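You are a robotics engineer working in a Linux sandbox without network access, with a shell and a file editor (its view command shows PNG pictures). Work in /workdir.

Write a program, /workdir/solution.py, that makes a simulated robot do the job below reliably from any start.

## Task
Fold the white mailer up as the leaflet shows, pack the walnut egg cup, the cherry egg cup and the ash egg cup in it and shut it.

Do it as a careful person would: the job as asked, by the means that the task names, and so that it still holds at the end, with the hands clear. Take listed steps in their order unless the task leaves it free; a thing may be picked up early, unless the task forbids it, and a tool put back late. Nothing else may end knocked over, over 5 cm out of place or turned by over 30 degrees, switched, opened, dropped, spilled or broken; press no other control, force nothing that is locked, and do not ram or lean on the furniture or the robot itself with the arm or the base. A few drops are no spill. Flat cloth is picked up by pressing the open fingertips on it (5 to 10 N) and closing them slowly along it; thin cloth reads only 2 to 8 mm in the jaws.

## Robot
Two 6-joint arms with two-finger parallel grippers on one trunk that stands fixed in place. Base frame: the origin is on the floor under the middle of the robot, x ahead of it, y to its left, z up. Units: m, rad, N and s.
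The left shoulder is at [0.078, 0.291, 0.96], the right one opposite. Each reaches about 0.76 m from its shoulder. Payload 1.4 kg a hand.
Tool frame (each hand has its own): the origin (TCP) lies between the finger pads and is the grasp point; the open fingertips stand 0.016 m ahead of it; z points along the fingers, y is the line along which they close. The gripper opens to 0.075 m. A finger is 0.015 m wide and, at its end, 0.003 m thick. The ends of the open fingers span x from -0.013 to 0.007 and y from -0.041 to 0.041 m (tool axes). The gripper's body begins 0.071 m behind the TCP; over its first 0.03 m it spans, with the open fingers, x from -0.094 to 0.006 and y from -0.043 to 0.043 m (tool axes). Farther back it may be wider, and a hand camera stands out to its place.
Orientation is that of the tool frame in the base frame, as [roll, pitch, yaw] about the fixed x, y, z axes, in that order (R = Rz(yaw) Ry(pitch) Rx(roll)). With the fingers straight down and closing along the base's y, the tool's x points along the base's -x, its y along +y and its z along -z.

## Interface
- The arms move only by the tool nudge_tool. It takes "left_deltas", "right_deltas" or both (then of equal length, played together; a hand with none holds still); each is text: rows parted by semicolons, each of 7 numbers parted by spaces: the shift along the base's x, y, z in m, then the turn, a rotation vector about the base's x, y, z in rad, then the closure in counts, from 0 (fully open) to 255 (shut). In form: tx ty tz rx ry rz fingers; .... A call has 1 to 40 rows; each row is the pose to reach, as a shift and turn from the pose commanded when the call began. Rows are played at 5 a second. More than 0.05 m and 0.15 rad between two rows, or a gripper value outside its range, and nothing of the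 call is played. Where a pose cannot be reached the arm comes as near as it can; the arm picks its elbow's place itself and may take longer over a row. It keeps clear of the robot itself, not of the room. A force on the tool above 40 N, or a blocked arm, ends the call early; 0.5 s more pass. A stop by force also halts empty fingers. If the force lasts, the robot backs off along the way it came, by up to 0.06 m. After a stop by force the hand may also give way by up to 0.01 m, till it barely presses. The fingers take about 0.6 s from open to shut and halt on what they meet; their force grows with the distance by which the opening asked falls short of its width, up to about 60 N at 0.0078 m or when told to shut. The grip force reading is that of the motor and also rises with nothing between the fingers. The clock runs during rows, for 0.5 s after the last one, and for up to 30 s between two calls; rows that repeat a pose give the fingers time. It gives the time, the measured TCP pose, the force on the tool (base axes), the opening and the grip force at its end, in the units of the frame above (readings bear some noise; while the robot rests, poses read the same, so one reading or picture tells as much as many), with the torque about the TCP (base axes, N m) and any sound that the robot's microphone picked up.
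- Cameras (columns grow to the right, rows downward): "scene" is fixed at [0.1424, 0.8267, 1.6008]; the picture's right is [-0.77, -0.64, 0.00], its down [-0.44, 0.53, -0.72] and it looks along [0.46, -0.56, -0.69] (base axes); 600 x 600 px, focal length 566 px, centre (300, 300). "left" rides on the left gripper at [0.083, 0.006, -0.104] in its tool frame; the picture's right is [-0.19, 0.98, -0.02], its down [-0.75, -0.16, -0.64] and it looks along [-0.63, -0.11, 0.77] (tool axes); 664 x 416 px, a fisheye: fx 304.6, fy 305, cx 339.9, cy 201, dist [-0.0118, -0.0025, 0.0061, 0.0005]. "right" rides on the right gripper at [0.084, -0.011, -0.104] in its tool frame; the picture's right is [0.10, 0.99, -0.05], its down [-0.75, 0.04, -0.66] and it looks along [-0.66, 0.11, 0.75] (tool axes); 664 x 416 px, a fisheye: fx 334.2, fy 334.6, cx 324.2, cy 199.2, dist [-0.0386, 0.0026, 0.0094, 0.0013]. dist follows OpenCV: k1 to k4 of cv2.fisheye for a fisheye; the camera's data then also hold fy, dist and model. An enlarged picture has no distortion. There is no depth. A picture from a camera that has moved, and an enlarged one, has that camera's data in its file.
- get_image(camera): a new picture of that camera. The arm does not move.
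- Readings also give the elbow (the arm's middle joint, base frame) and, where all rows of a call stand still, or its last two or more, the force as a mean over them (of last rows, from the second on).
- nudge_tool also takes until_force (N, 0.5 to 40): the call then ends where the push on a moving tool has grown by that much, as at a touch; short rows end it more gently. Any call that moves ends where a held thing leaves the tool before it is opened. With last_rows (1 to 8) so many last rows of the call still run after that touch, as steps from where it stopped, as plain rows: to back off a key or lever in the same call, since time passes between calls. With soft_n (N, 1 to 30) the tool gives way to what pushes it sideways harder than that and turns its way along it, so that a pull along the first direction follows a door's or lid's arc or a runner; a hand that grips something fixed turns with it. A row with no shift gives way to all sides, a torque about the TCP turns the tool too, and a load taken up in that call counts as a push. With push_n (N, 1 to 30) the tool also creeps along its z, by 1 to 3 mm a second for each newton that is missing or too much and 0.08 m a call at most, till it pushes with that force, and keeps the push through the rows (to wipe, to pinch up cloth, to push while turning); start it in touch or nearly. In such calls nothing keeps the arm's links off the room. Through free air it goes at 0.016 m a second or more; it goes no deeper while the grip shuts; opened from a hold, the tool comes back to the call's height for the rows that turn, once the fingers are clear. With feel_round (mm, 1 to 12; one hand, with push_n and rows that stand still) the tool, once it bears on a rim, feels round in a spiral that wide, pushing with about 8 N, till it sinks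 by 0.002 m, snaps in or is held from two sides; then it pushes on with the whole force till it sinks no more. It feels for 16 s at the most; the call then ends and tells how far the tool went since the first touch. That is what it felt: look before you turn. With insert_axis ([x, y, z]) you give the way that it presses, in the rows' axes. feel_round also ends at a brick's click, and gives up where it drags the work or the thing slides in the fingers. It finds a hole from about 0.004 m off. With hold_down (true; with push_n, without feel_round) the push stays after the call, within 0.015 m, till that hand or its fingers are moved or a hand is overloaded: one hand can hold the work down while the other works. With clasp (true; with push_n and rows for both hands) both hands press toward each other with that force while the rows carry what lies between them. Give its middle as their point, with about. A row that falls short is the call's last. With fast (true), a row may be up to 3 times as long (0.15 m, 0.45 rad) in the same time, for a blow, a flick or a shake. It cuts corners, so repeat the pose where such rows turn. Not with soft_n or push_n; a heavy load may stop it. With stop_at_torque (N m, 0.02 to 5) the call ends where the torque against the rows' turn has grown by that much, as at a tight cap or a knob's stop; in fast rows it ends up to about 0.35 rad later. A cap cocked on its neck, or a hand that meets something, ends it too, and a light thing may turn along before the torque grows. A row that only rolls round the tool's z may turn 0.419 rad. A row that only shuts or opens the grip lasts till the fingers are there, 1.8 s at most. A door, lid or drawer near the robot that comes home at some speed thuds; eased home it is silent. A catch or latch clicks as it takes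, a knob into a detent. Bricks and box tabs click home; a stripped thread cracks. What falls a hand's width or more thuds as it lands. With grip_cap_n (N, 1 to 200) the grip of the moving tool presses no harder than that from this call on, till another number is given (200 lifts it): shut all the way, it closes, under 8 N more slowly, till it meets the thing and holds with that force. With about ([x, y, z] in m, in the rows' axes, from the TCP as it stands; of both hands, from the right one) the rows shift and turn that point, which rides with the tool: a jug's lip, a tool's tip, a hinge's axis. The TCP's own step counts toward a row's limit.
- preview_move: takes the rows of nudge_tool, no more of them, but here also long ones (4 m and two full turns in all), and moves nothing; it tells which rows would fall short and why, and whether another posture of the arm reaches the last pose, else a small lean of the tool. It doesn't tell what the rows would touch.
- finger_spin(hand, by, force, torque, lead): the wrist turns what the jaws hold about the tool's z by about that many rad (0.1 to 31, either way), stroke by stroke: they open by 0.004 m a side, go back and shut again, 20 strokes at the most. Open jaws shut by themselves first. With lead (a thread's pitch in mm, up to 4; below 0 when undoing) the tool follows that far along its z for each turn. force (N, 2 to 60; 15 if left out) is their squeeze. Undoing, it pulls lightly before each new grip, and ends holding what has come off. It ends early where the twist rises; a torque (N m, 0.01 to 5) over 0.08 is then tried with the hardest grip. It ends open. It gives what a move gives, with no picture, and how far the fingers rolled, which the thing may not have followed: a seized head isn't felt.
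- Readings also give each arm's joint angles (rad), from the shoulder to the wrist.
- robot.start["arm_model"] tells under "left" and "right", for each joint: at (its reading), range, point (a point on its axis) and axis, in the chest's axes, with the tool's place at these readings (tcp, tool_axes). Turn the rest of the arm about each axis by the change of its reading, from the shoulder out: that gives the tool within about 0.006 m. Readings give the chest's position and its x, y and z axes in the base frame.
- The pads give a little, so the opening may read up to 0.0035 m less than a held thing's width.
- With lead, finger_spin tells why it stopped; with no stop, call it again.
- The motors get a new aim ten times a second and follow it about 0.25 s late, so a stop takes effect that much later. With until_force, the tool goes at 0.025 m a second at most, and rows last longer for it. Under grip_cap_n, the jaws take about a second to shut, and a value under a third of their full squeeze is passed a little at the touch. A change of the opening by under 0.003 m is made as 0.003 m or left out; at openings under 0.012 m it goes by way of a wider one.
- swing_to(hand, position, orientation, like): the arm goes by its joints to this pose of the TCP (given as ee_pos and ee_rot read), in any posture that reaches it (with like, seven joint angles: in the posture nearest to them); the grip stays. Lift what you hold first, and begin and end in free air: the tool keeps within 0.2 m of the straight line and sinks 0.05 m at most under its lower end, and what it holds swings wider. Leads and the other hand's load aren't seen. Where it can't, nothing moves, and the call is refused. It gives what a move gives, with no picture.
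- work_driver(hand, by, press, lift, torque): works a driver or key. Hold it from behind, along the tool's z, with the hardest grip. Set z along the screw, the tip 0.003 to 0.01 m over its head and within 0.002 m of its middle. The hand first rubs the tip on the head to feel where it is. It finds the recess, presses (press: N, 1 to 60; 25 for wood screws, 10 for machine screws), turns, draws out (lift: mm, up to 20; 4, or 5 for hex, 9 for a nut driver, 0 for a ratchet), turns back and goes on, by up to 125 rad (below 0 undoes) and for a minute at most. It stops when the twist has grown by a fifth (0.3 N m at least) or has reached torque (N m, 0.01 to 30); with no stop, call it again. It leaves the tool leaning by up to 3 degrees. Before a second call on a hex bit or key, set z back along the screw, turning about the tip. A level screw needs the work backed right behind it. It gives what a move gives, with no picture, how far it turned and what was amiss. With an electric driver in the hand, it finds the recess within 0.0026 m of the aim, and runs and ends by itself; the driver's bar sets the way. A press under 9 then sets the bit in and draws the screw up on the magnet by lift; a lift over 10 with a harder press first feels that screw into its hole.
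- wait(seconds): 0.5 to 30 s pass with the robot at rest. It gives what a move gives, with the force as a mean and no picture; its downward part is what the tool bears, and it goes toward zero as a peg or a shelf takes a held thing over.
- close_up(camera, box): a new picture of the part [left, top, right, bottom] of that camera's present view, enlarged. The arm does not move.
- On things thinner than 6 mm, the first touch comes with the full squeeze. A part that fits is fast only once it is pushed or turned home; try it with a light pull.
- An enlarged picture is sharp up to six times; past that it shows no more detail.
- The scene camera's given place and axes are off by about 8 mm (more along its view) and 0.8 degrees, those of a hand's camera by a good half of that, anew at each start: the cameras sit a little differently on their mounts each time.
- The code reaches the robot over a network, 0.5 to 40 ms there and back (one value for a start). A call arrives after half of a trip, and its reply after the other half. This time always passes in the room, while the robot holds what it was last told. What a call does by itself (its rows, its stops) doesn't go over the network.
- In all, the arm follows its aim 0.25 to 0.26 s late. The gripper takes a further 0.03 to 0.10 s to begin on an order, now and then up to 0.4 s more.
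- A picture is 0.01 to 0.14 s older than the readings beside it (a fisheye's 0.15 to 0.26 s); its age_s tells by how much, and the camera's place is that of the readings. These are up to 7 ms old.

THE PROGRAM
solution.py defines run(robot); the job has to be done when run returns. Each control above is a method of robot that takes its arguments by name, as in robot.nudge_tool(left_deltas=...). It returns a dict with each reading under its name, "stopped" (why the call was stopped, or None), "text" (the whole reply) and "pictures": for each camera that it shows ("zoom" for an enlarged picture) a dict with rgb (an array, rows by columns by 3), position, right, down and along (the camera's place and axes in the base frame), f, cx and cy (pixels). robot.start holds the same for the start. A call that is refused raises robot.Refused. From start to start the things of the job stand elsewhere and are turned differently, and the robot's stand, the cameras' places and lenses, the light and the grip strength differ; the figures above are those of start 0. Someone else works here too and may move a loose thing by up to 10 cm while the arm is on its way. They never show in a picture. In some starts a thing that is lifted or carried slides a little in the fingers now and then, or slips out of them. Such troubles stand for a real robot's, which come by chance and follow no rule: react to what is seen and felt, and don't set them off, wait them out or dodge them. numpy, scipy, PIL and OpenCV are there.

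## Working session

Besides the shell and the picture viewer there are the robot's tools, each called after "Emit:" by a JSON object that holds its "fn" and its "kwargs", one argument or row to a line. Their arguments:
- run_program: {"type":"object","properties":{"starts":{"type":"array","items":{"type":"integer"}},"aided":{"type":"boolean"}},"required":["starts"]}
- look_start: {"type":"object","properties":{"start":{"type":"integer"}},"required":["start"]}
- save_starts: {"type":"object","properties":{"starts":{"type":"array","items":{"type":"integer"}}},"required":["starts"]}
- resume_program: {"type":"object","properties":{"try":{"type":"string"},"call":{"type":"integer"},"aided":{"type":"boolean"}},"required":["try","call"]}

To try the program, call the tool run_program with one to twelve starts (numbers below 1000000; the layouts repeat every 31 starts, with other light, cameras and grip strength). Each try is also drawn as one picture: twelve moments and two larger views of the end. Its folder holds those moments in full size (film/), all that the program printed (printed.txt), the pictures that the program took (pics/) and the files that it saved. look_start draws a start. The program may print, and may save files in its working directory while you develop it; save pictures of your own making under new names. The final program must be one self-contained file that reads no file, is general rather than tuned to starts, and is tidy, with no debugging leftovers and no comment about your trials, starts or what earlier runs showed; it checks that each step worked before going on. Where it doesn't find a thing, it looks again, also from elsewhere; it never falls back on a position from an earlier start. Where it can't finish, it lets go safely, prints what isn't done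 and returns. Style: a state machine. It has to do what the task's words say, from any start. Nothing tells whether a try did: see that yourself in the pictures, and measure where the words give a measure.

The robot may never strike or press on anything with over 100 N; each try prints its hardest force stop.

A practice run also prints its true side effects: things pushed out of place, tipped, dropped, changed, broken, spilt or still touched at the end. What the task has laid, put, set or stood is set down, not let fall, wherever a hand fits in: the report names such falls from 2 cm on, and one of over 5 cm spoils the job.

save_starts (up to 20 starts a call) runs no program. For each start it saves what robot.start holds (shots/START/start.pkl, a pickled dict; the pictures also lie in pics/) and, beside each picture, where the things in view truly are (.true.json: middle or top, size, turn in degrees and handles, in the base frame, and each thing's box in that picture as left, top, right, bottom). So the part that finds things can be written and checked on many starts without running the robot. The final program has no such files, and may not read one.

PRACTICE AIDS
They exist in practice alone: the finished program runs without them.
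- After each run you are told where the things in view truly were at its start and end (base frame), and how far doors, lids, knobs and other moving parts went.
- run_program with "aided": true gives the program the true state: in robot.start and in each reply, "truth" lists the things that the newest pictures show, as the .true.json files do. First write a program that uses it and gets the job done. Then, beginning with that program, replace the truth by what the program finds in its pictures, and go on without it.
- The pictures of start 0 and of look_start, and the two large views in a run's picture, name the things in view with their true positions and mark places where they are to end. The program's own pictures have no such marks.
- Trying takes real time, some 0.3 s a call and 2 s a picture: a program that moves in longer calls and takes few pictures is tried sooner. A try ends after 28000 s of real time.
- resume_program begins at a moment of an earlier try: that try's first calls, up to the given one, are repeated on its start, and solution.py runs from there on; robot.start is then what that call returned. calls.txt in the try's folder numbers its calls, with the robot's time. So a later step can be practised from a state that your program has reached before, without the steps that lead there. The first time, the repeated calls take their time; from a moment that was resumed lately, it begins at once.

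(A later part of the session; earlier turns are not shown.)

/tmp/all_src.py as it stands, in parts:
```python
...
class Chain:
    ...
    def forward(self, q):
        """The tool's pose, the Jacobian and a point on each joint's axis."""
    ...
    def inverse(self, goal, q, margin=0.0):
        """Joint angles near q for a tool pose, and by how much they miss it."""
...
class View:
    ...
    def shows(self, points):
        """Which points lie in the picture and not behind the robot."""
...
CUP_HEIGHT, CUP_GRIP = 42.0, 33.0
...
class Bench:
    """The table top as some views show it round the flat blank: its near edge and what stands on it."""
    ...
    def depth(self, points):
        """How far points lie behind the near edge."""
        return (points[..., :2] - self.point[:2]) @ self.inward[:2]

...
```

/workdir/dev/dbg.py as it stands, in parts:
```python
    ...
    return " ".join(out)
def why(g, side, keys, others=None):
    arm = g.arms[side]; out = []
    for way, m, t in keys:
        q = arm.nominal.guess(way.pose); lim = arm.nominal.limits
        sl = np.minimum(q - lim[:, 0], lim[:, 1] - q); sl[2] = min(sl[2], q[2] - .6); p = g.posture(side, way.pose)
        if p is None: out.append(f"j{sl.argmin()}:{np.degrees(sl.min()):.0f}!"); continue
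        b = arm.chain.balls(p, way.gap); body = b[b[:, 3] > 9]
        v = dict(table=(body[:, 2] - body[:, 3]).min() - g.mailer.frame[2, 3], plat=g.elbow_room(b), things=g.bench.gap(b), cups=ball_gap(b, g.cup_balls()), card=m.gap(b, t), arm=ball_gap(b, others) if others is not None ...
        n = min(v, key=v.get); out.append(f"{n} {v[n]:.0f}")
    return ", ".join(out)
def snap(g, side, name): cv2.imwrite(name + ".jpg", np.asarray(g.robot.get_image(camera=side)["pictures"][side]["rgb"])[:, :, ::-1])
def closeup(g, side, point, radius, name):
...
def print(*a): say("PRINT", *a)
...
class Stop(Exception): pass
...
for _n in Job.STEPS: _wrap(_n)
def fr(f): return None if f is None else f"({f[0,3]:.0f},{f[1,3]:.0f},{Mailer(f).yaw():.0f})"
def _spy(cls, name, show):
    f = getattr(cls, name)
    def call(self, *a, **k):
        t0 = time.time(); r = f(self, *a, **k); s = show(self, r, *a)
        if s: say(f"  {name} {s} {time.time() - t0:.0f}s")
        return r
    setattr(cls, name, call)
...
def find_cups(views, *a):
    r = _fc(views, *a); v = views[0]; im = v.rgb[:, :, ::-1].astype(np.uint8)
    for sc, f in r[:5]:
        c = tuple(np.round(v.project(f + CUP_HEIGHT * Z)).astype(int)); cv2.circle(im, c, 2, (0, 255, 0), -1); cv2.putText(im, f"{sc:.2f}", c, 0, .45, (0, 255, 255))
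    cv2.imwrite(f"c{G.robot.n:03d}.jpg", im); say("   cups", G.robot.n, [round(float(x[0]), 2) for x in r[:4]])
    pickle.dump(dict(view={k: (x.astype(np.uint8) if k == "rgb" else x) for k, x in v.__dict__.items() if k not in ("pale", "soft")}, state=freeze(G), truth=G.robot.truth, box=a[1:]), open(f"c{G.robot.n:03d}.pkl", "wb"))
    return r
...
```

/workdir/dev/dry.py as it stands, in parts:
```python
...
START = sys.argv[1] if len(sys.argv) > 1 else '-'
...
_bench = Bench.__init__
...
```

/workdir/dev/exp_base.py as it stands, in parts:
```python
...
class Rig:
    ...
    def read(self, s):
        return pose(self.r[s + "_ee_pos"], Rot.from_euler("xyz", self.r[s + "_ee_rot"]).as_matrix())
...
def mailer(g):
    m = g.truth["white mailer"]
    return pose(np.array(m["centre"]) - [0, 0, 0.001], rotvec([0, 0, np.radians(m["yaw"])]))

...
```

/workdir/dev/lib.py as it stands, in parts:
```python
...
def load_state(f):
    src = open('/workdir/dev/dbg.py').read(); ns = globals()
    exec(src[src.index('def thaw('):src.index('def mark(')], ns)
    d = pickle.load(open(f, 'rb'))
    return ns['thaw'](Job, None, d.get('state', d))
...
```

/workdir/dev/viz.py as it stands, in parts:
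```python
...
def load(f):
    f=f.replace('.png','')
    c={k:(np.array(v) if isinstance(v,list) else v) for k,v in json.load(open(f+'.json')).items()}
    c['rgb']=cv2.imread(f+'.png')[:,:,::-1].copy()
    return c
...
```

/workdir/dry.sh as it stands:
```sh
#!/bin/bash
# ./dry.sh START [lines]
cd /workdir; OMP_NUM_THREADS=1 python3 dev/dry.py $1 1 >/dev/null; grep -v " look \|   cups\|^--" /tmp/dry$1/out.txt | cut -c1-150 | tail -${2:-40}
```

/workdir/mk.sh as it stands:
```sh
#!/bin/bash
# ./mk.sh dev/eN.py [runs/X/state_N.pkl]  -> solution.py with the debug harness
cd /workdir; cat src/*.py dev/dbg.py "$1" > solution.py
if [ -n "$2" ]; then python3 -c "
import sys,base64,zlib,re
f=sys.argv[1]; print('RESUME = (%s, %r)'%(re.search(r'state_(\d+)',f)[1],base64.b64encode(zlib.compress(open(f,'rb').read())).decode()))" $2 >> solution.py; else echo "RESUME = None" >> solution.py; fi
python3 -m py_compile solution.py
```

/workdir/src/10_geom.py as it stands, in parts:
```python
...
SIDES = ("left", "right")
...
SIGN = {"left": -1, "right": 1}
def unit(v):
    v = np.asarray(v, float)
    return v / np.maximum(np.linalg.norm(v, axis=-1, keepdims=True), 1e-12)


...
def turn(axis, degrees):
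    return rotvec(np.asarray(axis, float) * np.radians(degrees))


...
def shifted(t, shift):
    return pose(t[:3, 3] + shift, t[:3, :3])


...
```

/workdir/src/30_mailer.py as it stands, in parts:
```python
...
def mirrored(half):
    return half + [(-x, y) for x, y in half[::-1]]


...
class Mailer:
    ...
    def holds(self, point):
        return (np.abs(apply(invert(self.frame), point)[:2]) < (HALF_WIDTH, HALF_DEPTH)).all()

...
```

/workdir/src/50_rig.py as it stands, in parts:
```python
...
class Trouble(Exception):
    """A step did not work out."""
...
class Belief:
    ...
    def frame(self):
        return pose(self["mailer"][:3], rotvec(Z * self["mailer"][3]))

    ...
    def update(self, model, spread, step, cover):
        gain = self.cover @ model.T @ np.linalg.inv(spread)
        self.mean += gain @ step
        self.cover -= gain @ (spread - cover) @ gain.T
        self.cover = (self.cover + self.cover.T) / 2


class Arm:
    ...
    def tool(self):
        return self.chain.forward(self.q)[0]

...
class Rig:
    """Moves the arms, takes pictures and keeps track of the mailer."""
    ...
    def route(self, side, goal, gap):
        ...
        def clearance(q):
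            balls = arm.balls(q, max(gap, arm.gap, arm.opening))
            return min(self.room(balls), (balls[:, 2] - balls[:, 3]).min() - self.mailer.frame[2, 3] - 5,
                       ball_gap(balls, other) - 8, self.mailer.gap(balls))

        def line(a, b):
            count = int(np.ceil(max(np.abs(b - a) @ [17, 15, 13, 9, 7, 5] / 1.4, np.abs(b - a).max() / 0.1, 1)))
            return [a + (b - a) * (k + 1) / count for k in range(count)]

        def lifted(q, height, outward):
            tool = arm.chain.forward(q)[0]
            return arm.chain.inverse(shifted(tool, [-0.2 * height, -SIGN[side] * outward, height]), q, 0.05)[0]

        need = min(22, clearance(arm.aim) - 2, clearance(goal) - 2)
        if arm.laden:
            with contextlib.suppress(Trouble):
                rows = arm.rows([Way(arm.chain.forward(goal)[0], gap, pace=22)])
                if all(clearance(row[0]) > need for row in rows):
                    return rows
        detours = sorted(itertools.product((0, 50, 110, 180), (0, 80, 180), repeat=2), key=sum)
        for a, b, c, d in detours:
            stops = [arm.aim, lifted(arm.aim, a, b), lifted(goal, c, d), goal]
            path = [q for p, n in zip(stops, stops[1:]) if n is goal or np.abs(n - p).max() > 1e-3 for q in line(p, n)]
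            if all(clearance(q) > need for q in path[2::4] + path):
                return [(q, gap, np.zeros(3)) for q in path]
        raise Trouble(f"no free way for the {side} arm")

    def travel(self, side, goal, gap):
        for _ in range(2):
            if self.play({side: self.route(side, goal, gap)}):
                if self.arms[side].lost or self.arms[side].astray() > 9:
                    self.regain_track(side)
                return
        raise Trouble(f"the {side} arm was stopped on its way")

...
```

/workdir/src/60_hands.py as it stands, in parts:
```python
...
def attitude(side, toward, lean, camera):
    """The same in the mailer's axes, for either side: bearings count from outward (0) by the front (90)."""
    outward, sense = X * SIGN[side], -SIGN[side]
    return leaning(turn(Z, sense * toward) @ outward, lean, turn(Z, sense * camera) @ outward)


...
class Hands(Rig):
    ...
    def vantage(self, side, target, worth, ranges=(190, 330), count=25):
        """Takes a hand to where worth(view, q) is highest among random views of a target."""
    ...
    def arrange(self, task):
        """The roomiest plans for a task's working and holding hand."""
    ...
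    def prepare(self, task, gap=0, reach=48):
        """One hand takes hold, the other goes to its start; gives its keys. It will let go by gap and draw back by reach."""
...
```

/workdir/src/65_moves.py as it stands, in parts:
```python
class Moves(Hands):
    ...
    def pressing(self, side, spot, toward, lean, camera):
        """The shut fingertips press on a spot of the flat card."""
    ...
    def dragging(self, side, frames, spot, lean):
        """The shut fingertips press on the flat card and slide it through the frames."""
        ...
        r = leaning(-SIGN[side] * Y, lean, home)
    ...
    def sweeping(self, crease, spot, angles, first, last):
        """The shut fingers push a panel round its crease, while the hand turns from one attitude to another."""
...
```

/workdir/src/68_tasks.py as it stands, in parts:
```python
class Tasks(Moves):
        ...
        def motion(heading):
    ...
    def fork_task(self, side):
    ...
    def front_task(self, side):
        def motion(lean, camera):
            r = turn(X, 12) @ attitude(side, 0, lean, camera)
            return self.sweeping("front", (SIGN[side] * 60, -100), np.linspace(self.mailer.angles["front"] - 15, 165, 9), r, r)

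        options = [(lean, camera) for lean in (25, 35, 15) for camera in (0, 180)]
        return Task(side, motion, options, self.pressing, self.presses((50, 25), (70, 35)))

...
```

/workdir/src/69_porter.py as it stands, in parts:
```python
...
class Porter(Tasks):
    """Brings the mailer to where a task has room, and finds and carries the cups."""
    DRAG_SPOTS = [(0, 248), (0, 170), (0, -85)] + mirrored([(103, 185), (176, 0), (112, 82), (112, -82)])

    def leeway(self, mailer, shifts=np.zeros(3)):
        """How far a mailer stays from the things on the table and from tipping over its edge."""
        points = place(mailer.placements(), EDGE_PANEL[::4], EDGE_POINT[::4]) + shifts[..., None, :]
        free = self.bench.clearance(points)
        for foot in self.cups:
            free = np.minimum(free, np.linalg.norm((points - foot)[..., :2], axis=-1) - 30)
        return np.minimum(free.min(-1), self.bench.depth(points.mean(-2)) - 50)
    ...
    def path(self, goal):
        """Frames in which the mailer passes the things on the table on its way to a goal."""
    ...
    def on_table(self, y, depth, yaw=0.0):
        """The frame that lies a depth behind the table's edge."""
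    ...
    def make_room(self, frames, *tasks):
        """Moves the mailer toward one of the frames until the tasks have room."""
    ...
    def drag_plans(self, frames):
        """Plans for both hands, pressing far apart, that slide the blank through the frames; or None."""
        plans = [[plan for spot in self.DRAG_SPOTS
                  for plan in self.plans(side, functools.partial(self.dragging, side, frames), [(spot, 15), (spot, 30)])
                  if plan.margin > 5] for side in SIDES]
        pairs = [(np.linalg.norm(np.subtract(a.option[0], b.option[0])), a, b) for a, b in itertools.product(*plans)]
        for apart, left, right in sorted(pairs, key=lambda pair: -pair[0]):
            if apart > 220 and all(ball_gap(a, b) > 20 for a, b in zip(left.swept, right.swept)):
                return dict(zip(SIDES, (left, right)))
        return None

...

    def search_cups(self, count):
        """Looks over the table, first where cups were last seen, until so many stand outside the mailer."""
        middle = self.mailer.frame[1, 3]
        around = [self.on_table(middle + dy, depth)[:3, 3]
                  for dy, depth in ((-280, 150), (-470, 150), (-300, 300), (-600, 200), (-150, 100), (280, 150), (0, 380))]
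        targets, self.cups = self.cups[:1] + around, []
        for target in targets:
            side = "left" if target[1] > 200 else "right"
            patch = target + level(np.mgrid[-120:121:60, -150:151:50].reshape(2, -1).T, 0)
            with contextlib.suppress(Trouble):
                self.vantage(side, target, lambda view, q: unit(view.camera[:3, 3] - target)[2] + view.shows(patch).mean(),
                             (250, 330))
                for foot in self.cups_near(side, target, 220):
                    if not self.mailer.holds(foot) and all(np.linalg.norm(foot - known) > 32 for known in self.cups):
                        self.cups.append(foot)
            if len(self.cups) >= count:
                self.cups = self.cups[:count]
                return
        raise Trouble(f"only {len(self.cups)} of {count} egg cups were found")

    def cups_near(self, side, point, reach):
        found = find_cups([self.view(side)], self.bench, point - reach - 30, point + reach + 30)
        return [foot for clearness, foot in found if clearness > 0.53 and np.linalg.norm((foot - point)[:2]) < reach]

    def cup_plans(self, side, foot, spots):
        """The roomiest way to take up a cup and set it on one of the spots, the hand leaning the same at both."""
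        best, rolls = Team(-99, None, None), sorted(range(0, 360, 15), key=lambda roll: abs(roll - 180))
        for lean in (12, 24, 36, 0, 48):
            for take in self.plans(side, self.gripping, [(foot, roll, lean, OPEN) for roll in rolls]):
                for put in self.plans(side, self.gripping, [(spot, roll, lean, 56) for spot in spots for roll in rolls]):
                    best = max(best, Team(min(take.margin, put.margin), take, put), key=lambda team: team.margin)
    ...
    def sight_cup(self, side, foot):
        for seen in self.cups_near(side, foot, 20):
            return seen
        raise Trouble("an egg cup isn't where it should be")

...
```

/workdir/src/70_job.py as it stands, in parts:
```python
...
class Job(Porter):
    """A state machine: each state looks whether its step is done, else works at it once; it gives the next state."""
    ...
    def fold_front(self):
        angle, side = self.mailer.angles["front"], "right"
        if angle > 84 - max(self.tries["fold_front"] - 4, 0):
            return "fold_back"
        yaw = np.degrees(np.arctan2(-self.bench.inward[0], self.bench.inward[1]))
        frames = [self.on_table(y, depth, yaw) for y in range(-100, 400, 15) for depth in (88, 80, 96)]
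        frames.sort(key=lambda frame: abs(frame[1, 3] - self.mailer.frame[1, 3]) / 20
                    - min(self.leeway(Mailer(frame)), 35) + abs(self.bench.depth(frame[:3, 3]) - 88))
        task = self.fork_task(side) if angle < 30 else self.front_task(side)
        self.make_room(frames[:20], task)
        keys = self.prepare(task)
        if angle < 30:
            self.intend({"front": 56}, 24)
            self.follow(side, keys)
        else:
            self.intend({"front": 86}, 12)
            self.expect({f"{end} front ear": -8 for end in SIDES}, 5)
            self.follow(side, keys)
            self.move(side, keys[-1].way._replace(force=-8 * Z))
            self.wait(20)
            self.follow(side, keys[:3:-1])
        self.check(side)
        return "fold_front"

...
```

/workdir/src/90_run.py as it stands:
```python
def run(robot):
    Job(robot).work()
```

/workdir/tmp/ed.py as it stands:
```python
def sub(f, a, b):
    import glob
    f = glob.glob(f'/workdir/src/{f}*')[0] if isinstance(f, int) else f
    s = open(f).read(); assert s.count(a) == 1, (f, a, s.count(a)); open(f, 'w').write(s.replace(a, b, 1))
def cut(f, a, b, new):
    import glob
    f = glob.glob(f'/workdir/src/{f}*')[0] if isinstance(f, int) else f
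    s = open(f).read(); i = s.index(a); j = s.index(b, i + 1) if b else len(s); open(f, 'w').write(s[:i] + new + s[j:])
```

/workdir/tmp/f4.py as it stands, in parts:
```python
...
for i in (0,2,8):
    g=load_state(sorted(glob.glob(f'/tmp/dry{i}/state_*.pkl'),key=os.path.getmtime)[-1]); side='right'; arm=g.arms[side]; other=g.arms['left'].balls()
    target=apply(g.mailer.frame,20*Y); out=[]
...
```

```bash
cd /workdir && cat >> dev/dry_more.py <<'E'
_B = {}
def bench(b, views, frame):
    if not _B:
        _bench(b, views, frame)
        if START == "11": b.point, b.inward = np.array([264., 0, b.height]), unit([1, 0.03, 0])
        _B.update(b.__dict__)
    b.__dict__.update(_B)
Bench.__init__ = bench
Job.recover = lambda s: (_ for _ in ()).throw(Stop())
E
grep -n "11" tmp/g0.py | head -5; (for s in 0 1 2 3 4 5 6 7; do ./dry.sh $s 100 > tmp/d$s.txt; done) & (for s in 8 9 10 11 12 13 14 15; do ./dry.sh $s 100 > tmp/d$s.txt; done); wait; for s in $(seq 0 15); do echo "$s: $(grep -o 'edge [^ ]*' tmp/d$s.txt | head -1) cups$(grep -c move_cup tmp/d$s.txt) drags$(grep -c drag_plans tmp/d$s.txt) $(grep best_place tmp/d$s.txt | awk '{printf "%s%s ", $2, $3}') $(grep PRINT tmp/d$s.txt | head -1 | cut -c7-60) $(tail -1 tmp/d$s.txt | cut -c13-)"; done
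```

```text
0: edge 386,4.5 cups6 drags1 11(461,170,-86) 13(427,170,-110) 12(483,40,-90) 4(464,80,-90)  The mailer is folded, packed and shut.  call 381
1:  cups0 drags0  survey: only 2 of 3 egg cups were found  call 46
2:  cups0 drags0  Not done: find mailer, survey, clear cups, fold front,  call 10
3:  cups0 drags0  Not done: find mailer, survey, clear cups, fold front,  call 8
4: edge 300,2.4 cups6 drags2 14(380,200,-88) 13(348,170,-110) 12(398,40,-90)  The mailer is folded, packed and shut.  call 385
5: edge 268,5.8 cups3 drags1 10(333,230,-84) 3(342,230,-84)  fold_front: no hand can carry the mailer  call 93
6:  cups0 drags0  Not done: find mailer, survey, clear cups, fold front,  call 8
7: edge 284,4.5 cups6 drags1 14(361,140,-86) 13(329,130,-110) 12(381,40,-90) 8(365,40,-90)  The mailer is folded, packed and shut.  call 395
8: edge 352,6.5 cups3 drags1 11(413,245,-83) -3None  fold_front: the hands can't slide the blank  call 71
9: edge 310,-6.0 cups2 drags0  clear_cups: no free way for the right arm  call 52
10: edge 291,-3.8 cups6 drags3 14(389,155,-94) -3None -3None 7(337,170,-110) 12(394,40,-90)  The mailer is folded, packed and shut.  call 395
11:  cups0 drags0  Not done: find mailer, survey, clear cups, fold front,  call 10
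12:  cups0 drags0  Not done: find mailer, survey, clear cups, fold front,  call 10
13: edge 262,-4.9 cups3 drags1 14(355,50,-95) 8(364,65,-95)  fold_front: no hand can carry the mailer  call 84
14: edge 334,-3.8 cups6 drags3 14(432,140,-94) -3None -3None 5(378,130,-110) 12(437,40,-90)  The mailer is folded, packed and shut.  call 391
15: edge 346,-6.9 cups6 drags1 11(456,170,-97) 13(393,90,-120) 12(452,40,-90)  The mailer is folded, packed and shut.  call 377
```

```bash
cd /workdir && cat >> dev/dry_more.py <<'E'
_view, _V = Rig.view, []
def view(s, camera, picture=None):
    v = _view(s, camera, picture)
    if camera == "scene" and s.state == "find_mailer":
        _V.append(v.balls); v.balls = _V[0]
    return v
Rig.view = view
E
cat >> dev/lib.py <<'E'
_src = open('/workdir/dev/dbg.py').read(); exec(_src[_src.index('def why('):_src.index('def snap(')]); exec(_src[_src.index('def fr(f)'):_src.index('def _spy(cls')])
def last_state(d): return load_state(max(glob.glob(d + '/state_*.pkl'), key=os.path.getmtime))
E
cat > tmp/h1.py <<'E'
exec(open('/workdir/dev/lib.py').read())
for s in (5, 13):
    g = last_state(f'/tmp/dry{s}'); t = g.front_task('right')
    for o in t.options[:4]: print(s, o, why(g, 'right', t.motion(*o)[:4]))
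    print(why(g, 'left', g.pressing('left', *t.holds[0])), g.arrange(t).margin)
g = last_state('/tmp/dry8'); print(fr(g.mailer.frame), g.leeway(g.mailer)); print([fr(f) for f in g.path(g.on_table(245, 88, -83))])
g = last_state('/tmp/dry9'); print(g.cups, g.arms['right'].tool()[:3, 3], g.arms['right'].laden, g.arms['right'].opening)
g = last_state('/tmp/dry1'); print(g.cups, fr(g.mailer.frame))
E
python3 tmp/h1.py; grep drag_ tmp/d8.txt; grep -h "cup" tmp/d9.txt; python3 -c "
import json,glob
print([t['centre'] for t in json.load(open(glob.glob('/workdir/shots/1/pics/*scene*.true.json')[0])) if t['name'].endswith('cup')])"
```

```text
5 (25, 0) plat 10, plat -1, plat 10, card 15
5 (25, 180) j5:-29!, j5:-29!, j5:-28!, j5:-27!
5 (35, 0) plat 8, plat -1, card 9, card 10
5 (35, 180) j5:-26!, j5:-28!, j5:-27!, j5:-25!
plat 67, table 51, table 41, table 41 -99
13 (25, 0) plat 2, card 11, card 14, card 15
13 (25, 180) j5:-25!, j5:-26!, j5:-25!, j5:-23!
13 (35, 0) plat -1, card 7, card 9, card 10
13 (35, 180) j5:-20!, j5:-24!, j5:-22!, j5:-20!
plat 65, table 51, table 41, table 41 -1.362411076987911
(420,255,-82) 28.284271247461902
['(413,245,-83)']
[array([ 423.93, -399.99,  736.53]), array([ 509.42, -399.99,  736.53])] [ 509.42 -399.99  837.11] False 75.0
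[array([588.  ,  13.  , 764.62]), array([ 420.  , -103.  ,  764.62])] (457,225,-82)
  drag_plans 3 (435,275,-80)->(420,255,-82) [((-112, -82), 15), ((112, -82), 30)] 0s
  search_cups [[563, -93], [412, -247], [432, -107]] true  edge 310,-6.0 0s
=== MARK clear_cups t=0 real=11 call 34
  move_cup -> [ 423.9 -400. ] true  0s
  move_cup -> [ 509.4 -400. ] true  0s
PRINT clear_cups: no free way for the right armTraceback (most recent call last):
  File "<string>", line 3, in <module>
    print([t['centre'] for t in json.load(open(glob.glob('/workdir/shots/1/pics/*scene*.true.json')[0])) if t['name'].endswith('cup')])
                                                                                                            ~^^^^^^^^
TypeError: string indices must be integers, not 'str'
```

```bash
cd /workdir && cat > tmp/h1.py <<'E'
exec(open('/workdir/dev/lib.py').read())
for s in range(16):
    d = json.load(open(glob.glob(f'/workdir/shots/{s}/pics/*scene*.true.json')[0]))['things']
    print(s, [[round(x * 1000) for x in t['centre'][:2]] for t in d if t['name'].endswith('cup')], end='; ')
g = last_state('/tmp/dry8'); print(); way = [g.mailer.frame] + g.path(g.on_table(245, 88, -83))
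for side in SIDES:
    for spot in [(-176, 0), (-112, -82), (112, -82), (176, 0), (103, 185)]: print(side, spot, [why(g, side, g.dragging(side, way, spot, l)[-1:]) for l in (15, 30)])
E
python3 tmp/h1.py; python3 tmp/mont.py tmp/m.png 3 0.7 shots/{1,8,9}/pics/*scene.png
```

```text
0 [[516, -234], [426, -111], [579, -117]]; 1 [[382, 6], [588, 13], [420, -103]]; 2 [[523, -72], [566, 49], [473, 20]]; 3 [[571, -83], [485, -192], [455, -127]]; 4 [[527, -274], [428, -192], [517, -150]]; 5 [[339, -2], [433, -80], [352, -87]]; 6 [[352, -91], [502, -100], [396, -42]]; 7 [[434, -81], [482, -319], [450, -255]]; 8 [[537, -179], [594, -99], [485, 5]]; 9 [[563, -93], [412, -247], [432, -107]]; 10 [[393, -276], [496, -89], [403, -73]]; 11 [[376, -153], [428, -49], [502, -23]]; 12 [[607, 22], [579, -83], [526, -112]]; 13 [[436, -306], [310, -228], [390, -217]]; 14 [[414, -221], [324, -208], [535, -130]]; 15 [[454, -248], [404, -100], [596, -157]]; 
left (-176, 0) ['things -21', 'things -6']
left (-112, -82) ['table 41', 'table 32']
left (112, -82) ['table 45', 'table 38']
left (176, 0) ['table 45', 'table 38']
left (103, 185) ['j2:-21!', 'j2:-21!']
right (-176, 0) ['j2:-21!', 'j2:-21!']
right (-112, -82) ['j2:-21!', 'j2:-21!']
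right (112, -82) ['plat 38', 'table 41']
right (176, 0) ['j2:-7!', 'table 40']
right (103, 185) ['j2:-21!', 'j2:-21!']
```

View /workdir/tmp/m.png

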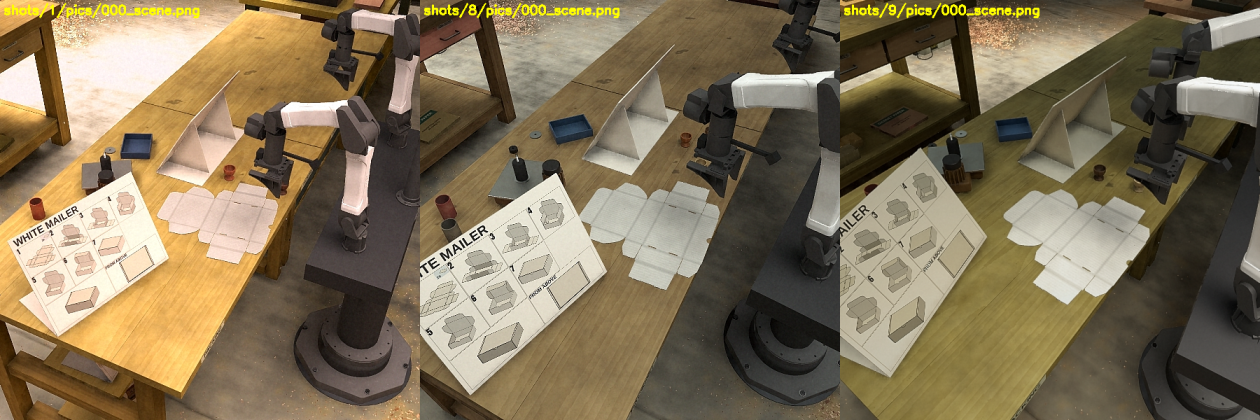

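```bash
cd /workdir && cat > tmp/e.py <<'E'
exec(open('/workdir/tmp/ed.py').read())
cut(69, '    def search_cups(', '    def cups_near(', '''    def search_cups(self, count):
        """Looks over the table, first where cups were last seen, until so many stand outside the mailer."""
        likely = np.mean([foot[1] for foot in self.cups] or [self.mailer.frame[1, 3] - 330])
        cells = np.array([self.on_table(y, depth)[:3, 3] for y in range(-700, 600, 40) for depth in range(20, 400, 40)])
        unseen = np.exp(-np.abs(cells[:, 1] - likely) / 200 - self.bench.depth(cells) / 400) * (self.bench.clearance(cells) > 10)
        neighbours = np.linalg.norm(cells[:, None] - cells, axis=2) < 130

        def shown(view):
            rims = cells[:, None] + [[x, y, CUP_HEIGHT] for x in (-20, 20) for y in (-20, 20)]
            return view.shows(rims).all(1) & (unit(view.camera[:3, 3] - cells)[:, 2] > 0.7)

        self.cups = []
        for _ in range(10):
            if len(self.cups) == count:
                return
            target = cells[np.argmax(neighbours @ unseen)]
            side = "left" if target[1] > 200 else "right"
            try:
                self.vantage(side, target, lambda view, q: unseen @ shown(view), (260, 360))
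            except Trouble:
                unseen *= np.linalg.norm(cells - target, axis=1) > 100
                continue
            view = self.view(side)
            unseen *= np.where(shown(view), 0.08, 1)
            for foot in self.cups_near(view, target, 300):
                if not self.mailer.holds(foot) and all(np.linalg.norm(foot - known) > 32 for known in self.cups):
                    self.cups = (self.cups + [foot])[:count]
        raise Trouble(f"only {len(self.cups)} of {count} egg cups were found")

''')
sub(69, '''    def cups_near(self, side, point, reach):
        found = find_cups([self.view(side)], ''', '''    def cups_near(self, view, point, reach):
        found = find_cups([view], ''')
sub(69, 'self.cups_near(side, foot, 20)', 'self.cups_near(self.view(side), foot, 20)')
sub(69, '[(0, 248), (0, 170), (0, -85)] + mirrored([(103, 185), (176, 0), (112, 82), (112, -82)])', '[(0, 248), (0, 170), (0, 85), (0, -72)] + mirrored([(103, 185), (176, 0), (118, 0), (112, 82), (112, -72)])')
sub(69, 'if plan.margin > 5]', 'if plan.margin > 2]')
sub(68, '''        def motion(lean, camera):
            r = turn(X, 12) @ attitude(side, 0, lean, camera)
            return self.sweeping("front", (SIGN[side] * 60, -100), np.linspace(self.mailer.angles["front"] - 15, 165, 9), r, r)

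        options = [(lean, camera) for lean in (25, 35, 15) for camera in (0, 180)]
''', '''        def motion(lean, back):
            r, angles = attitude(side, 0, lean, 0), np.linspace(max(self.mailer.angles["front"] - 15, 35), 165, 9)
            return self.sweeping("front", (SIGN[side] * 60, -100), angles, turn(X, back) @ r, turn(X, 12) @ r)

        options = [(lean, back) for back in (12, 4, -4) for lean in (25, 35, 15)]
''')
sub(70, '''        task = self.fork_task(side) if angle < 30 else self.front_task(side)
        self.make_room(frames[:20], task)
        keys = self.prepare(task)
''', '''        tasks = [self.fork_task(side)] * (angle < 30) + [self.front_task(side)]
        self.make_room(frames[:30], *tasks)
        keys = self.prepare(tasks[0])
''')
sub(70, 'tasks = [self.fork_task(side)] * (angle < 30) +', 'tasks = [self.fork_task(side)] * int(angle < 30) +')
cut(50, '        detours = sorted(', '    def travel(', '''        detours = sorted(itertools.product((0, 50, 110, 180), (0, 80, 180), repeat=2), key=sum)
        for least, (a, b, c, d) in itertools.product((need, min(need, 9), min(need - 3, 2)), detours):
            stops = [arm.aim, lifted(0, a, b), lifted(1, c, d), goal]
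            path = [q for p, n in zip(stops, stops[1:]) if n is goal or np.abs(n - p).max() > 1e-3 for q in line(p, n)]
            if all(clearance(q) > least for q in path[2::4] + path):
                return [(q, gap, np.zeros(3)) for q in path]
        raise Trouble(f"no free way for the {side} arm")

''')
sub(50, '''        def lifted(q, height, outward):
            tool = arm.chain.forward(q)[0]
            return arm.chain.inverse(shifted(tool, [-0.2 * height, -SIGN[side] * outward, height]), q, 0.05)[0]
''', '''        @functools.cache
        def lifted(end, height, outward):
            q = (arm.aim, goal)[end]
            tool = arm.chain.forward(q)[0]
            back = np.interp(tool[0, 3], [250, 550], [0, 0.6]) * max(height, outward)
            return arm.chain.inverse(shifted(tool, [-back, -SIGN[side] * outward, height]), q, 0.05)[0]
''')
E
python3 tmp/e.py; ./mk.sh dev/full.py
cat > dryall.sh <<'E'
#!/bin/bash
cd /workdir; S=${@:-$(seq 0 15)}; echo $S | tr ' ' '\n' | xargs -P2 -I{} sh -c './dry.sh {} 100 > tmp/d{}.txt'
for s in $S; do echo "$s: $(grep -o 'edge [^ ]*' tmp/d$s.txt | head -1| cut -c6-) d$(grep -c drag_plans tmp/d$s.txt) $(grep best_place tmp/d$s.txt | grep -v None| awk '{printf "%s%s ", $2, $3}') $(grep PRINT tmp/d$s.txt | grep -v "is folded" | head -1 | cut -c7-60) $(grep Error tmp/d$s.txt) $(tail -1 tmp/d$s.txt | cut -c19-)"; done
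E
chmod +x dryall.sh; ./dryall.sh
```

```text
0: 386,4.5 d1 11(461,170,-86) 13(427,170,-110) 12(483,40,-90) 4(464,80,-90)    375
1: 330,0.3 d1 11(417,245,-90) 11(364,170,-110) 12(430,40,-90)    367
2: 340,-2.6 d0 11(440,245,-93)  fold_front: the hands can't slide the blank  63
3: 326,7.2 d0 13(360,170,-110) 12(421,40,-90)    358
4: 300,2.4 d1 11(380,200,-88) 13(348,170,-110) 12(398,40,-90)    374
5: 268,5.8 d1 4(337,200,-84) 9(286,170,-110) 12(365,40,-90)    382
6: 300,3.1 d1 11(376,230,-87) 13(355,10,-110) 12(398,40,-90)    373
7: 284,4.5 d1 11(361,140,-86) 13(329,130,-110) 12(381,40,-90) 8(365,40,-90)    392
8: 352,6.5 d1 11(413,245,-83) 13(368,170,-110) 12(449,40,-90)    364
9: 310,-6.0 d1 11(419,185,-96) 13(355,90,-120) 12(415,40,-90)    365
10: 291,-3.8 d3 11(389,155,-94) 7(337,170,-110) 12(394,40,-90)    396
11: 264,1.7 d0 13(319,10,-110) 12(363,40,-90)    365
12: 224,-0.8 d0  clear_cups: an egg cup is out of reach  52
13: 262,-4.9 d1 11(355,50,-95) 8(302,50,-110) 12(366,40,-90)    377
14: 334,-3.8 d3 11(432,140,-94) 5(378,130,-110) 12(437,40,-90)    385
15: 346,-6.9 d1 11(456,170,-97) 13(393,90,-120) 12(452,40,-90)    364
```

Emit:
{"fn": "run_program", "kwargs": {
  "starts": [4,10],
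  "aided": true
}}

```text
start 4: the program ran to its end; ended at 524 s after 201 calls; force stops 0; side effects: none; picture: runs/053_start4/film.png
truly, at the start (base frame, m): white mailer middle [0.479, 0.199, 0.744], turned -91.0 degrees; walnut egg cup middle [0.527, -0.274, 0.764], turned 81.0 degrees; white mailer inside top [0.483, 0.199, 0.745], turned -91.0 degrees; cherry egg cup middle [0.428, -0.192, 0.764], turned 154.0 degrees; ash egg cup middle [0.517, -0.15, 0.764], turned -175.0 degrees; white mailer right front ear middle [0.392, 0.087, 0.744], turned to -0.0 degrees (shut 90.0, open 0.0); white mailer front wall middle [0.394, 0.202, 0.744], turned to 0.0 degrees (shut 90.0, open 0.0); white mailer right outer wall middle [0.476, 0.081, 0.744], turned to -0.0 degrees (shut 90.0, open 0.0); white mailer right wall top middle [0.475, 0.052, 0.744], turned to 0.0 degrees (shut 90.0, open 0.0); white mailer right inner wall middle [0.475, 0.023, 0.744], turned to 0.0 degrees (shut 90.0, open 0.0); white mailer left front ear middle [0.398, 0.316, 0.744], turned to -0.0 degrees (shut 90.0, open 0.0); white mailer right back ear middle [0.56, 0.083, 0.744], turned to 0.0 degrees (shut 90.0, open 0.0); white mailer left outer wall middle [0.482, 0.317, 0.744], turned to -0.0 degrees (shut 90.0, open 0.0); white mailer back wall middle [0.565, 0.197, 0.744], turned to -0.0 degrees (shut 90.0, open 0.0); white mailer left wall top middle [0.483, 0.347, 0.744], turned to 0.0 degrees (shut 90.0, open 0.0)
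truly, at the end (base frame, m): white mailer middle [0.4, 0.195, 0.744], turned -88.0 degrees; walnut egg cup middle [0.476, -0.388, 0.764], turned 75.0 degrees; white mailer inside top [0.404, 0.195, 0.745], turned -88.0 degrees; cherry egg cup middle [0.398, -0.388, 0.764], turned 150.0 degrees; ash egg cup middle [0.48, -0.473, 0.764], turned 179.0 degrees; white mailer left inner wall middle [0.393, 0.371, 0.744], turned to 0.1 degrees (shut 90.0, open 0.0); white mailer left front ear middle [0.312, 0.305, 0.744], turned to 0.0 degrees (shut 90.0, open 0.0); white mailer left wall top middle [0.394, 0.342, 0.744], turned to -0.1 degrees (shut 90.0, open 0.0); white mailer left outer wall middle [0.396, 0.313, 0.744], turned to 0.0 degrees (shut 90.0, open 0.0); white mailer left back ear middle [0.48, 0.312, 0.744], turned to 0.0 degrees (shut 90.0, open 0.0); white mailer front wall middle [0.315, 0.191, 0.744], turned to 0.0 degrees (shut 90.0, open 0.0)
truly, parts that move: white mailer right front ear turns from 90 (shut) to 0 (open) degrees: -0 at the start, -0 to -0 on the way, 0 at the end; white mailer front wall turns from 90 (shut) to 0 (open) degrees: 0 at the start, 0 to 0 on the way, 0 at the end; white mailer right outer wall turns from 90 (shut) to 0 (open) degrees: -0 at the start, -0 to -0 on the way, 0 at the end; white mailer right wall top turns from 90 (shut) to 0 (open) degrees: 0 at the start, 0 to 0 on the way, -0 at the end; white mailer right inner wall turns from 90 (shut) to 0 (open) degrees: 0 at the start, 0 to 0.1 on the way, 0 at the end; white mailer left front ear turns from 90 (shut) to 0 (open) degrees: -0 at the start, -0 to -0 on the way, 0 at the end; white mailer right back ear turns from 90 (shut) to 0 (open) degrees: 0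 at the start, 0 to 0 on the way, 0 at the end; white mailer left outer wall turns from 90 (shut) to 0 (open) degrees: -0 at the start, -0 to -0 on the way, 0 at the end

start 10: the program ran to its end; ended at 1885 s after 678 calls; force stops 0; side effects: none; picture: runs/053_start10/film.png
truly, at the start (base frame, m): white mailer middle [0.507, 0.134, 0.75], turned 32.0 degrees; walnut egg cup middle [0.393, -0.276, 0.771], turned -59.0 degrees; white mailer inside top [0.505, 0.138, 0.751], turned 32.0 degrees; cherry egg cup middle [0.496, -0.089, 0.771], turned 157.0 degrees; ash egg cup middle [0.403, -0.073, 0.771], turned -144.0 degrees; white mailer left back ear middle [0.366, 0.145, 0.75], turned to 0.0 degrees (shut 90.0, open 0.0); white mailer left lid wing middle [0.329, 0.226, 0.75], turned to 0.0 degrees (shut 90.0, open 0.0); white mailer left inner wall middle [0.358, 0.041, 0.75], turned to 0.0 degrees (shut 90.0, open 0.0); white mailer left wall top middle [0.382, 0.056, 0.75], turned to 0.0 degrees (shut 90.0, open 0.0); white mailer left outer wall middle [0.407, 0.072, 0.75], turned to -0.0 degrees (shut 90.0, open 0.0); white mailer back wall middle [0.462, 0.207, 0.75], turned to -0.0 degrees (shut 90.0, open 0.0); white mailer lid middle [0.417, 0.278, 0.75], turned to -0.0 degrees (shut 90.0, open 0.0); white mailer left front ear middle [0.455, 0.003, 0.75], turned to -0.0 degrees (shut 90.0, open 0.0); white mailer tuck flap middle [0.374, 0.347, 0.75], turned to -0.0 degrees (shut 90.0, open 0.0); white mailer front wall middle [0.553, 0.062, 0.75], turned to 0.0 degrees (shut 90.0, open 0.0); white mailer right lid wing middle [0.503, 0.335, 0.75], turned to 0.0 degrees (shut 90.0, open 0.0)
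truly, at the end (base frame, m): white mailer middle [0.395, 0.047, 0.75], turned -89.0 degrees; walnut egg cup middle [0.416, -0.398, 0.771], turned -60.0 degrees; white mailer inside top [0.399, 0.047, 0.751], turned -89.0 degrees; cherry egg cup middle [0.501, -0.396, 0.771], turned -23.0 degrees; ash egg cup middle [0.33, -0.398, 0.771], turned -144.0 degrees; white mailer left inner wall middle [0.391, 0.223, 0.751], turned to 0.4 degrees (shut 90.0, open 0.0)
truly, parts that move: white mailer left back ear turns from 90 (shut) to 0 (open) degrees: 0 at the start, -6.4 to 156.6 on the way, 91.6 at the end; white mailer left lid wing turns from 90 (shut) to 0 (open) degrees: 0 at the start, 0 to 1.2 on the way, 0.9 at the end; white mailer left inner wall turns from 90 (shut) to 0 (open) degrees: 0 at the start, 0 to 2.3 on the way, 0.4 at the end; white mailer left wall top turns from 90 (shut) to 0 (open) degrees: 0 at the start, 0 to 2.6 on the way, 0.4 at the end; white mailer left outer wall turns from 90 (shut) to 0 (open) degrees: -0 at the start, -0.1 to 9.8 on the way, 0.5 at the end; white mailer back wall turns from 90 (shut) to 0 (open) degrees: -0 at the start, -0.3 to 86.9 on the way, 77.3 at the end; white mailer lid turns from 90 (shut) to 0 (open) degrees: -0 at the start, -46.8 to 8.7 on the way, -24.7 at the end; white mailer left front ear turns from 90 (shut) to 0 (open) degrees: -0 at the start, -28.4 to 161.1 on the way, 94.3 at the end
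```

```bash
cd /workdir; cat runs/053_start4/out.txt | cut -c1-160 | awk 'NR<=70'; ls runs | tail -3
```

```text
[1] look s 0.96x574 0.1s box=[479 199 744],-91,0 est=[474.1 195.1 743.6],-91.5 
[4] look s 0.98x259 0.1s box=[479 199 744],-91,0 est=[475.2 196.7 740.6],-91.6 
=== MARK survey t=0 real=15 call 4
[6] look l 0.95x403 0.1s box=[479 199 744],-91,0 est=[482.3 202.8 740.5],-91.7 
[8] look l 0.98x361 0.1s box=[479 199 744],-91,0 est=[478.9 201.1 743.5],-91.7 
[11] look l 0.98x455 0.1s box=[479 199 744],-91,0 est=[479.5 199.1 744.5],-91.7 
[14] look l 0.98x419 0.1s box=[479 199 744],-91,0 est=[478.  195.4 745.1],-91.6 
[17] look l 0.97x427 0.1s box=[479 199 744],-91,0 est=[478.7 193.3 745.2],-91.6 
[22] look r 0.93x368 0.3s box=[479 199 744],-91,0 est=[476.8 192.2 743.4],-91.8 
[24] look r 0.91x436 0.2s box=[479 199 744],-91,0 est=[475.2 191.7 743.8],-92.1 
[26] look r 0.98x419 0.1s box=[479 199 744],-91,0 est=[476.2 193.1 744.1],-91.9 
[28] look r 0.99x401 0.1s box=[479 199 744],-91,0 est=[475.4 192.7 744.2],-92.0 
[30] look r 0.98x381 0.1s box=[479 199 744],-91,0 est=[475.1 192.1 744.1],-92.0 
[33] look s 0.97x275 0.1s box=[479 199 744],-91,0 est=[475.1 192.1 744.2],-92.0 
   cups 35 [0.71, 0.35, 0.35, 0.29]
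   cups 37 [0.86, 0.73, 0.47, 0.42]
  search_cups [[503, -161], [514, -284], [418, -201]] true [ 527 -274  764] [ 428 -192  764] [ 517 -150  764] edge 300,1.7 9s
=== MARK clear_cups t=0 real=106 call 37
   cups 42 [0.83]
   cups 51 [0.81]
  move_cup -> [ 464.6 -400. ] true [ 476 -388  764] [ 428 -192  764] [ 517 -150  764] 21s
-- clear_cups 51
   cups 56 [0.82, 0.15]
   cups 65 [0.83, 0.31]
  move_cup -> [ 385.8 -398.8] true [ 476 -388  764] [ 398 -388  764] [ 517 -150  764] 20s
-- clear_cups 65
   cups 69 [0.81, 0.2, 0.17]
   cups 79 [0.82, 0.23, 0.22]
  move_cup -> [ 468.4 -485. ] true [ 476 -388  764] [ 398 -388  764] [ 480 -473  764] 25s
-- clear_cups 79
=== MARK fold_front t=0 real=172 call 79
  best_place 11 (382,185,-88) 0s
  drag_plans 8 (475,192,-92)->(382,185,-88) [((-176, 0), 15), ((176, 0), 30)] 0s
[89] look r 0.80x459 0.6s box=[410 195 744],-89,0 est=[402.8 188.7 744.1],-89.4 
  drag_plans 3 (403,189,-89)->(382,185,-88) [((-176, 0), 15), ((176, 0), 15)] 0s
[99] look r 0.98x502 0.1s box=[405 194 744],-89,0 est=[397.4 189.  744.2],-89.7 
[102] look l 0.98x435 0.1s box=[405 194 744],-89,0 est=[399.1 186.2 744.2],-89.8 
[108] look r 0.98x258 0.1s box=[405 194 744],-89,0 est=[397.8 188.1 744.1],-89.8 
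[113] look r 0.93x379 0.4s box=[405 194 744],-89,0 est=[399.3 187.3 744.1],-90.1 
-- fold_front 113
[118] look r 0.98x254 0.1s box=[405 194 744],-89,0 est=[399.4 187.1 744.1],-90.0 
[123] look r 0.98x434 0.3s box=[405 194 744],-89,0 est=[401.2 184.1 744.2],-89.8 
-- fold_front 123
  best_place 11 (382,185,-88) 0s
  drag_plans 3 (401,184,-90)->(382,185,-88) [((-176, 0), 15), ((176, 0), 15)] 0s
[134] look r 0.97x475 0.1s box=[400 195 744],-88,0 est=[395.  186.4 743.8],-88.4 
[138] look l 0.98x431 0.1s box=[400 195 744],-88,0 est=[394.5 186.8 743.7],-88.4 
[144] look r 0.92x270 0.1s box=[400 195 744],-88,0 est=[394.5 187.1 743.7],-88.6 
[149] look r 0.99x345 0.3s box=[400 195 744],-88,0 est=[394.5 187.  743.7],-88.3 
-- fold_front 149
[152] look r 0.97x256 0.1s box=[400 195 744],-88,0 est=[395.  187.6 743.8],-88.5 
[157] look r 0.97x351 0.3s box=[400 195 744],-88,0 est=[395.  186.8 743.7],-88.5 
-- fold_front 157
[162] look r 0.98x260 0.1s box=[400 195 744],-88,0 est=[393.7 187.9 743.7],-88.4 
[167] look r 0.95x408 0.3s box=[400 195 744],-88,0 est=[395.6 186.7 743.8],-88.5 
-- fold_front 167
[172] look r 0.93x276 0.1s box=[400 195 744],-88,0 est=[393.6 188.2 743.8],-88.3 
[177] look r 0.91x412 0.5s box=[400 195 744],-88,0 est=[394.9 186.3 743.8],-88.5 
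-- fold_front 177
[182] look r 0.93x276 0.1s box=[400 195 744],-88,0 est=[393.1 187.4 743.9],-88.4 
[187] look r 0.99x393 0.3s box=[400 195 744],-88,0 est=[396.2 185.8 744.1],-88.5 
-- fold_front 187
[192] look r 0.94x274 0.1s box=[400 195 744],-88,0 est=[395.  186.2 744.2],-88.5 
[197] look r 0.98x387 0.3s box=[400 195 744],-88,0 est=[394.9 186.7 744.3],-88.4  front=0/2
PRINT Not done: fold front, fold back, fold ears, fold walls, fold wings, fold tuck, pack, shut, leave
=== MARK end call 201
052_start8
053_start10
053_start4
```

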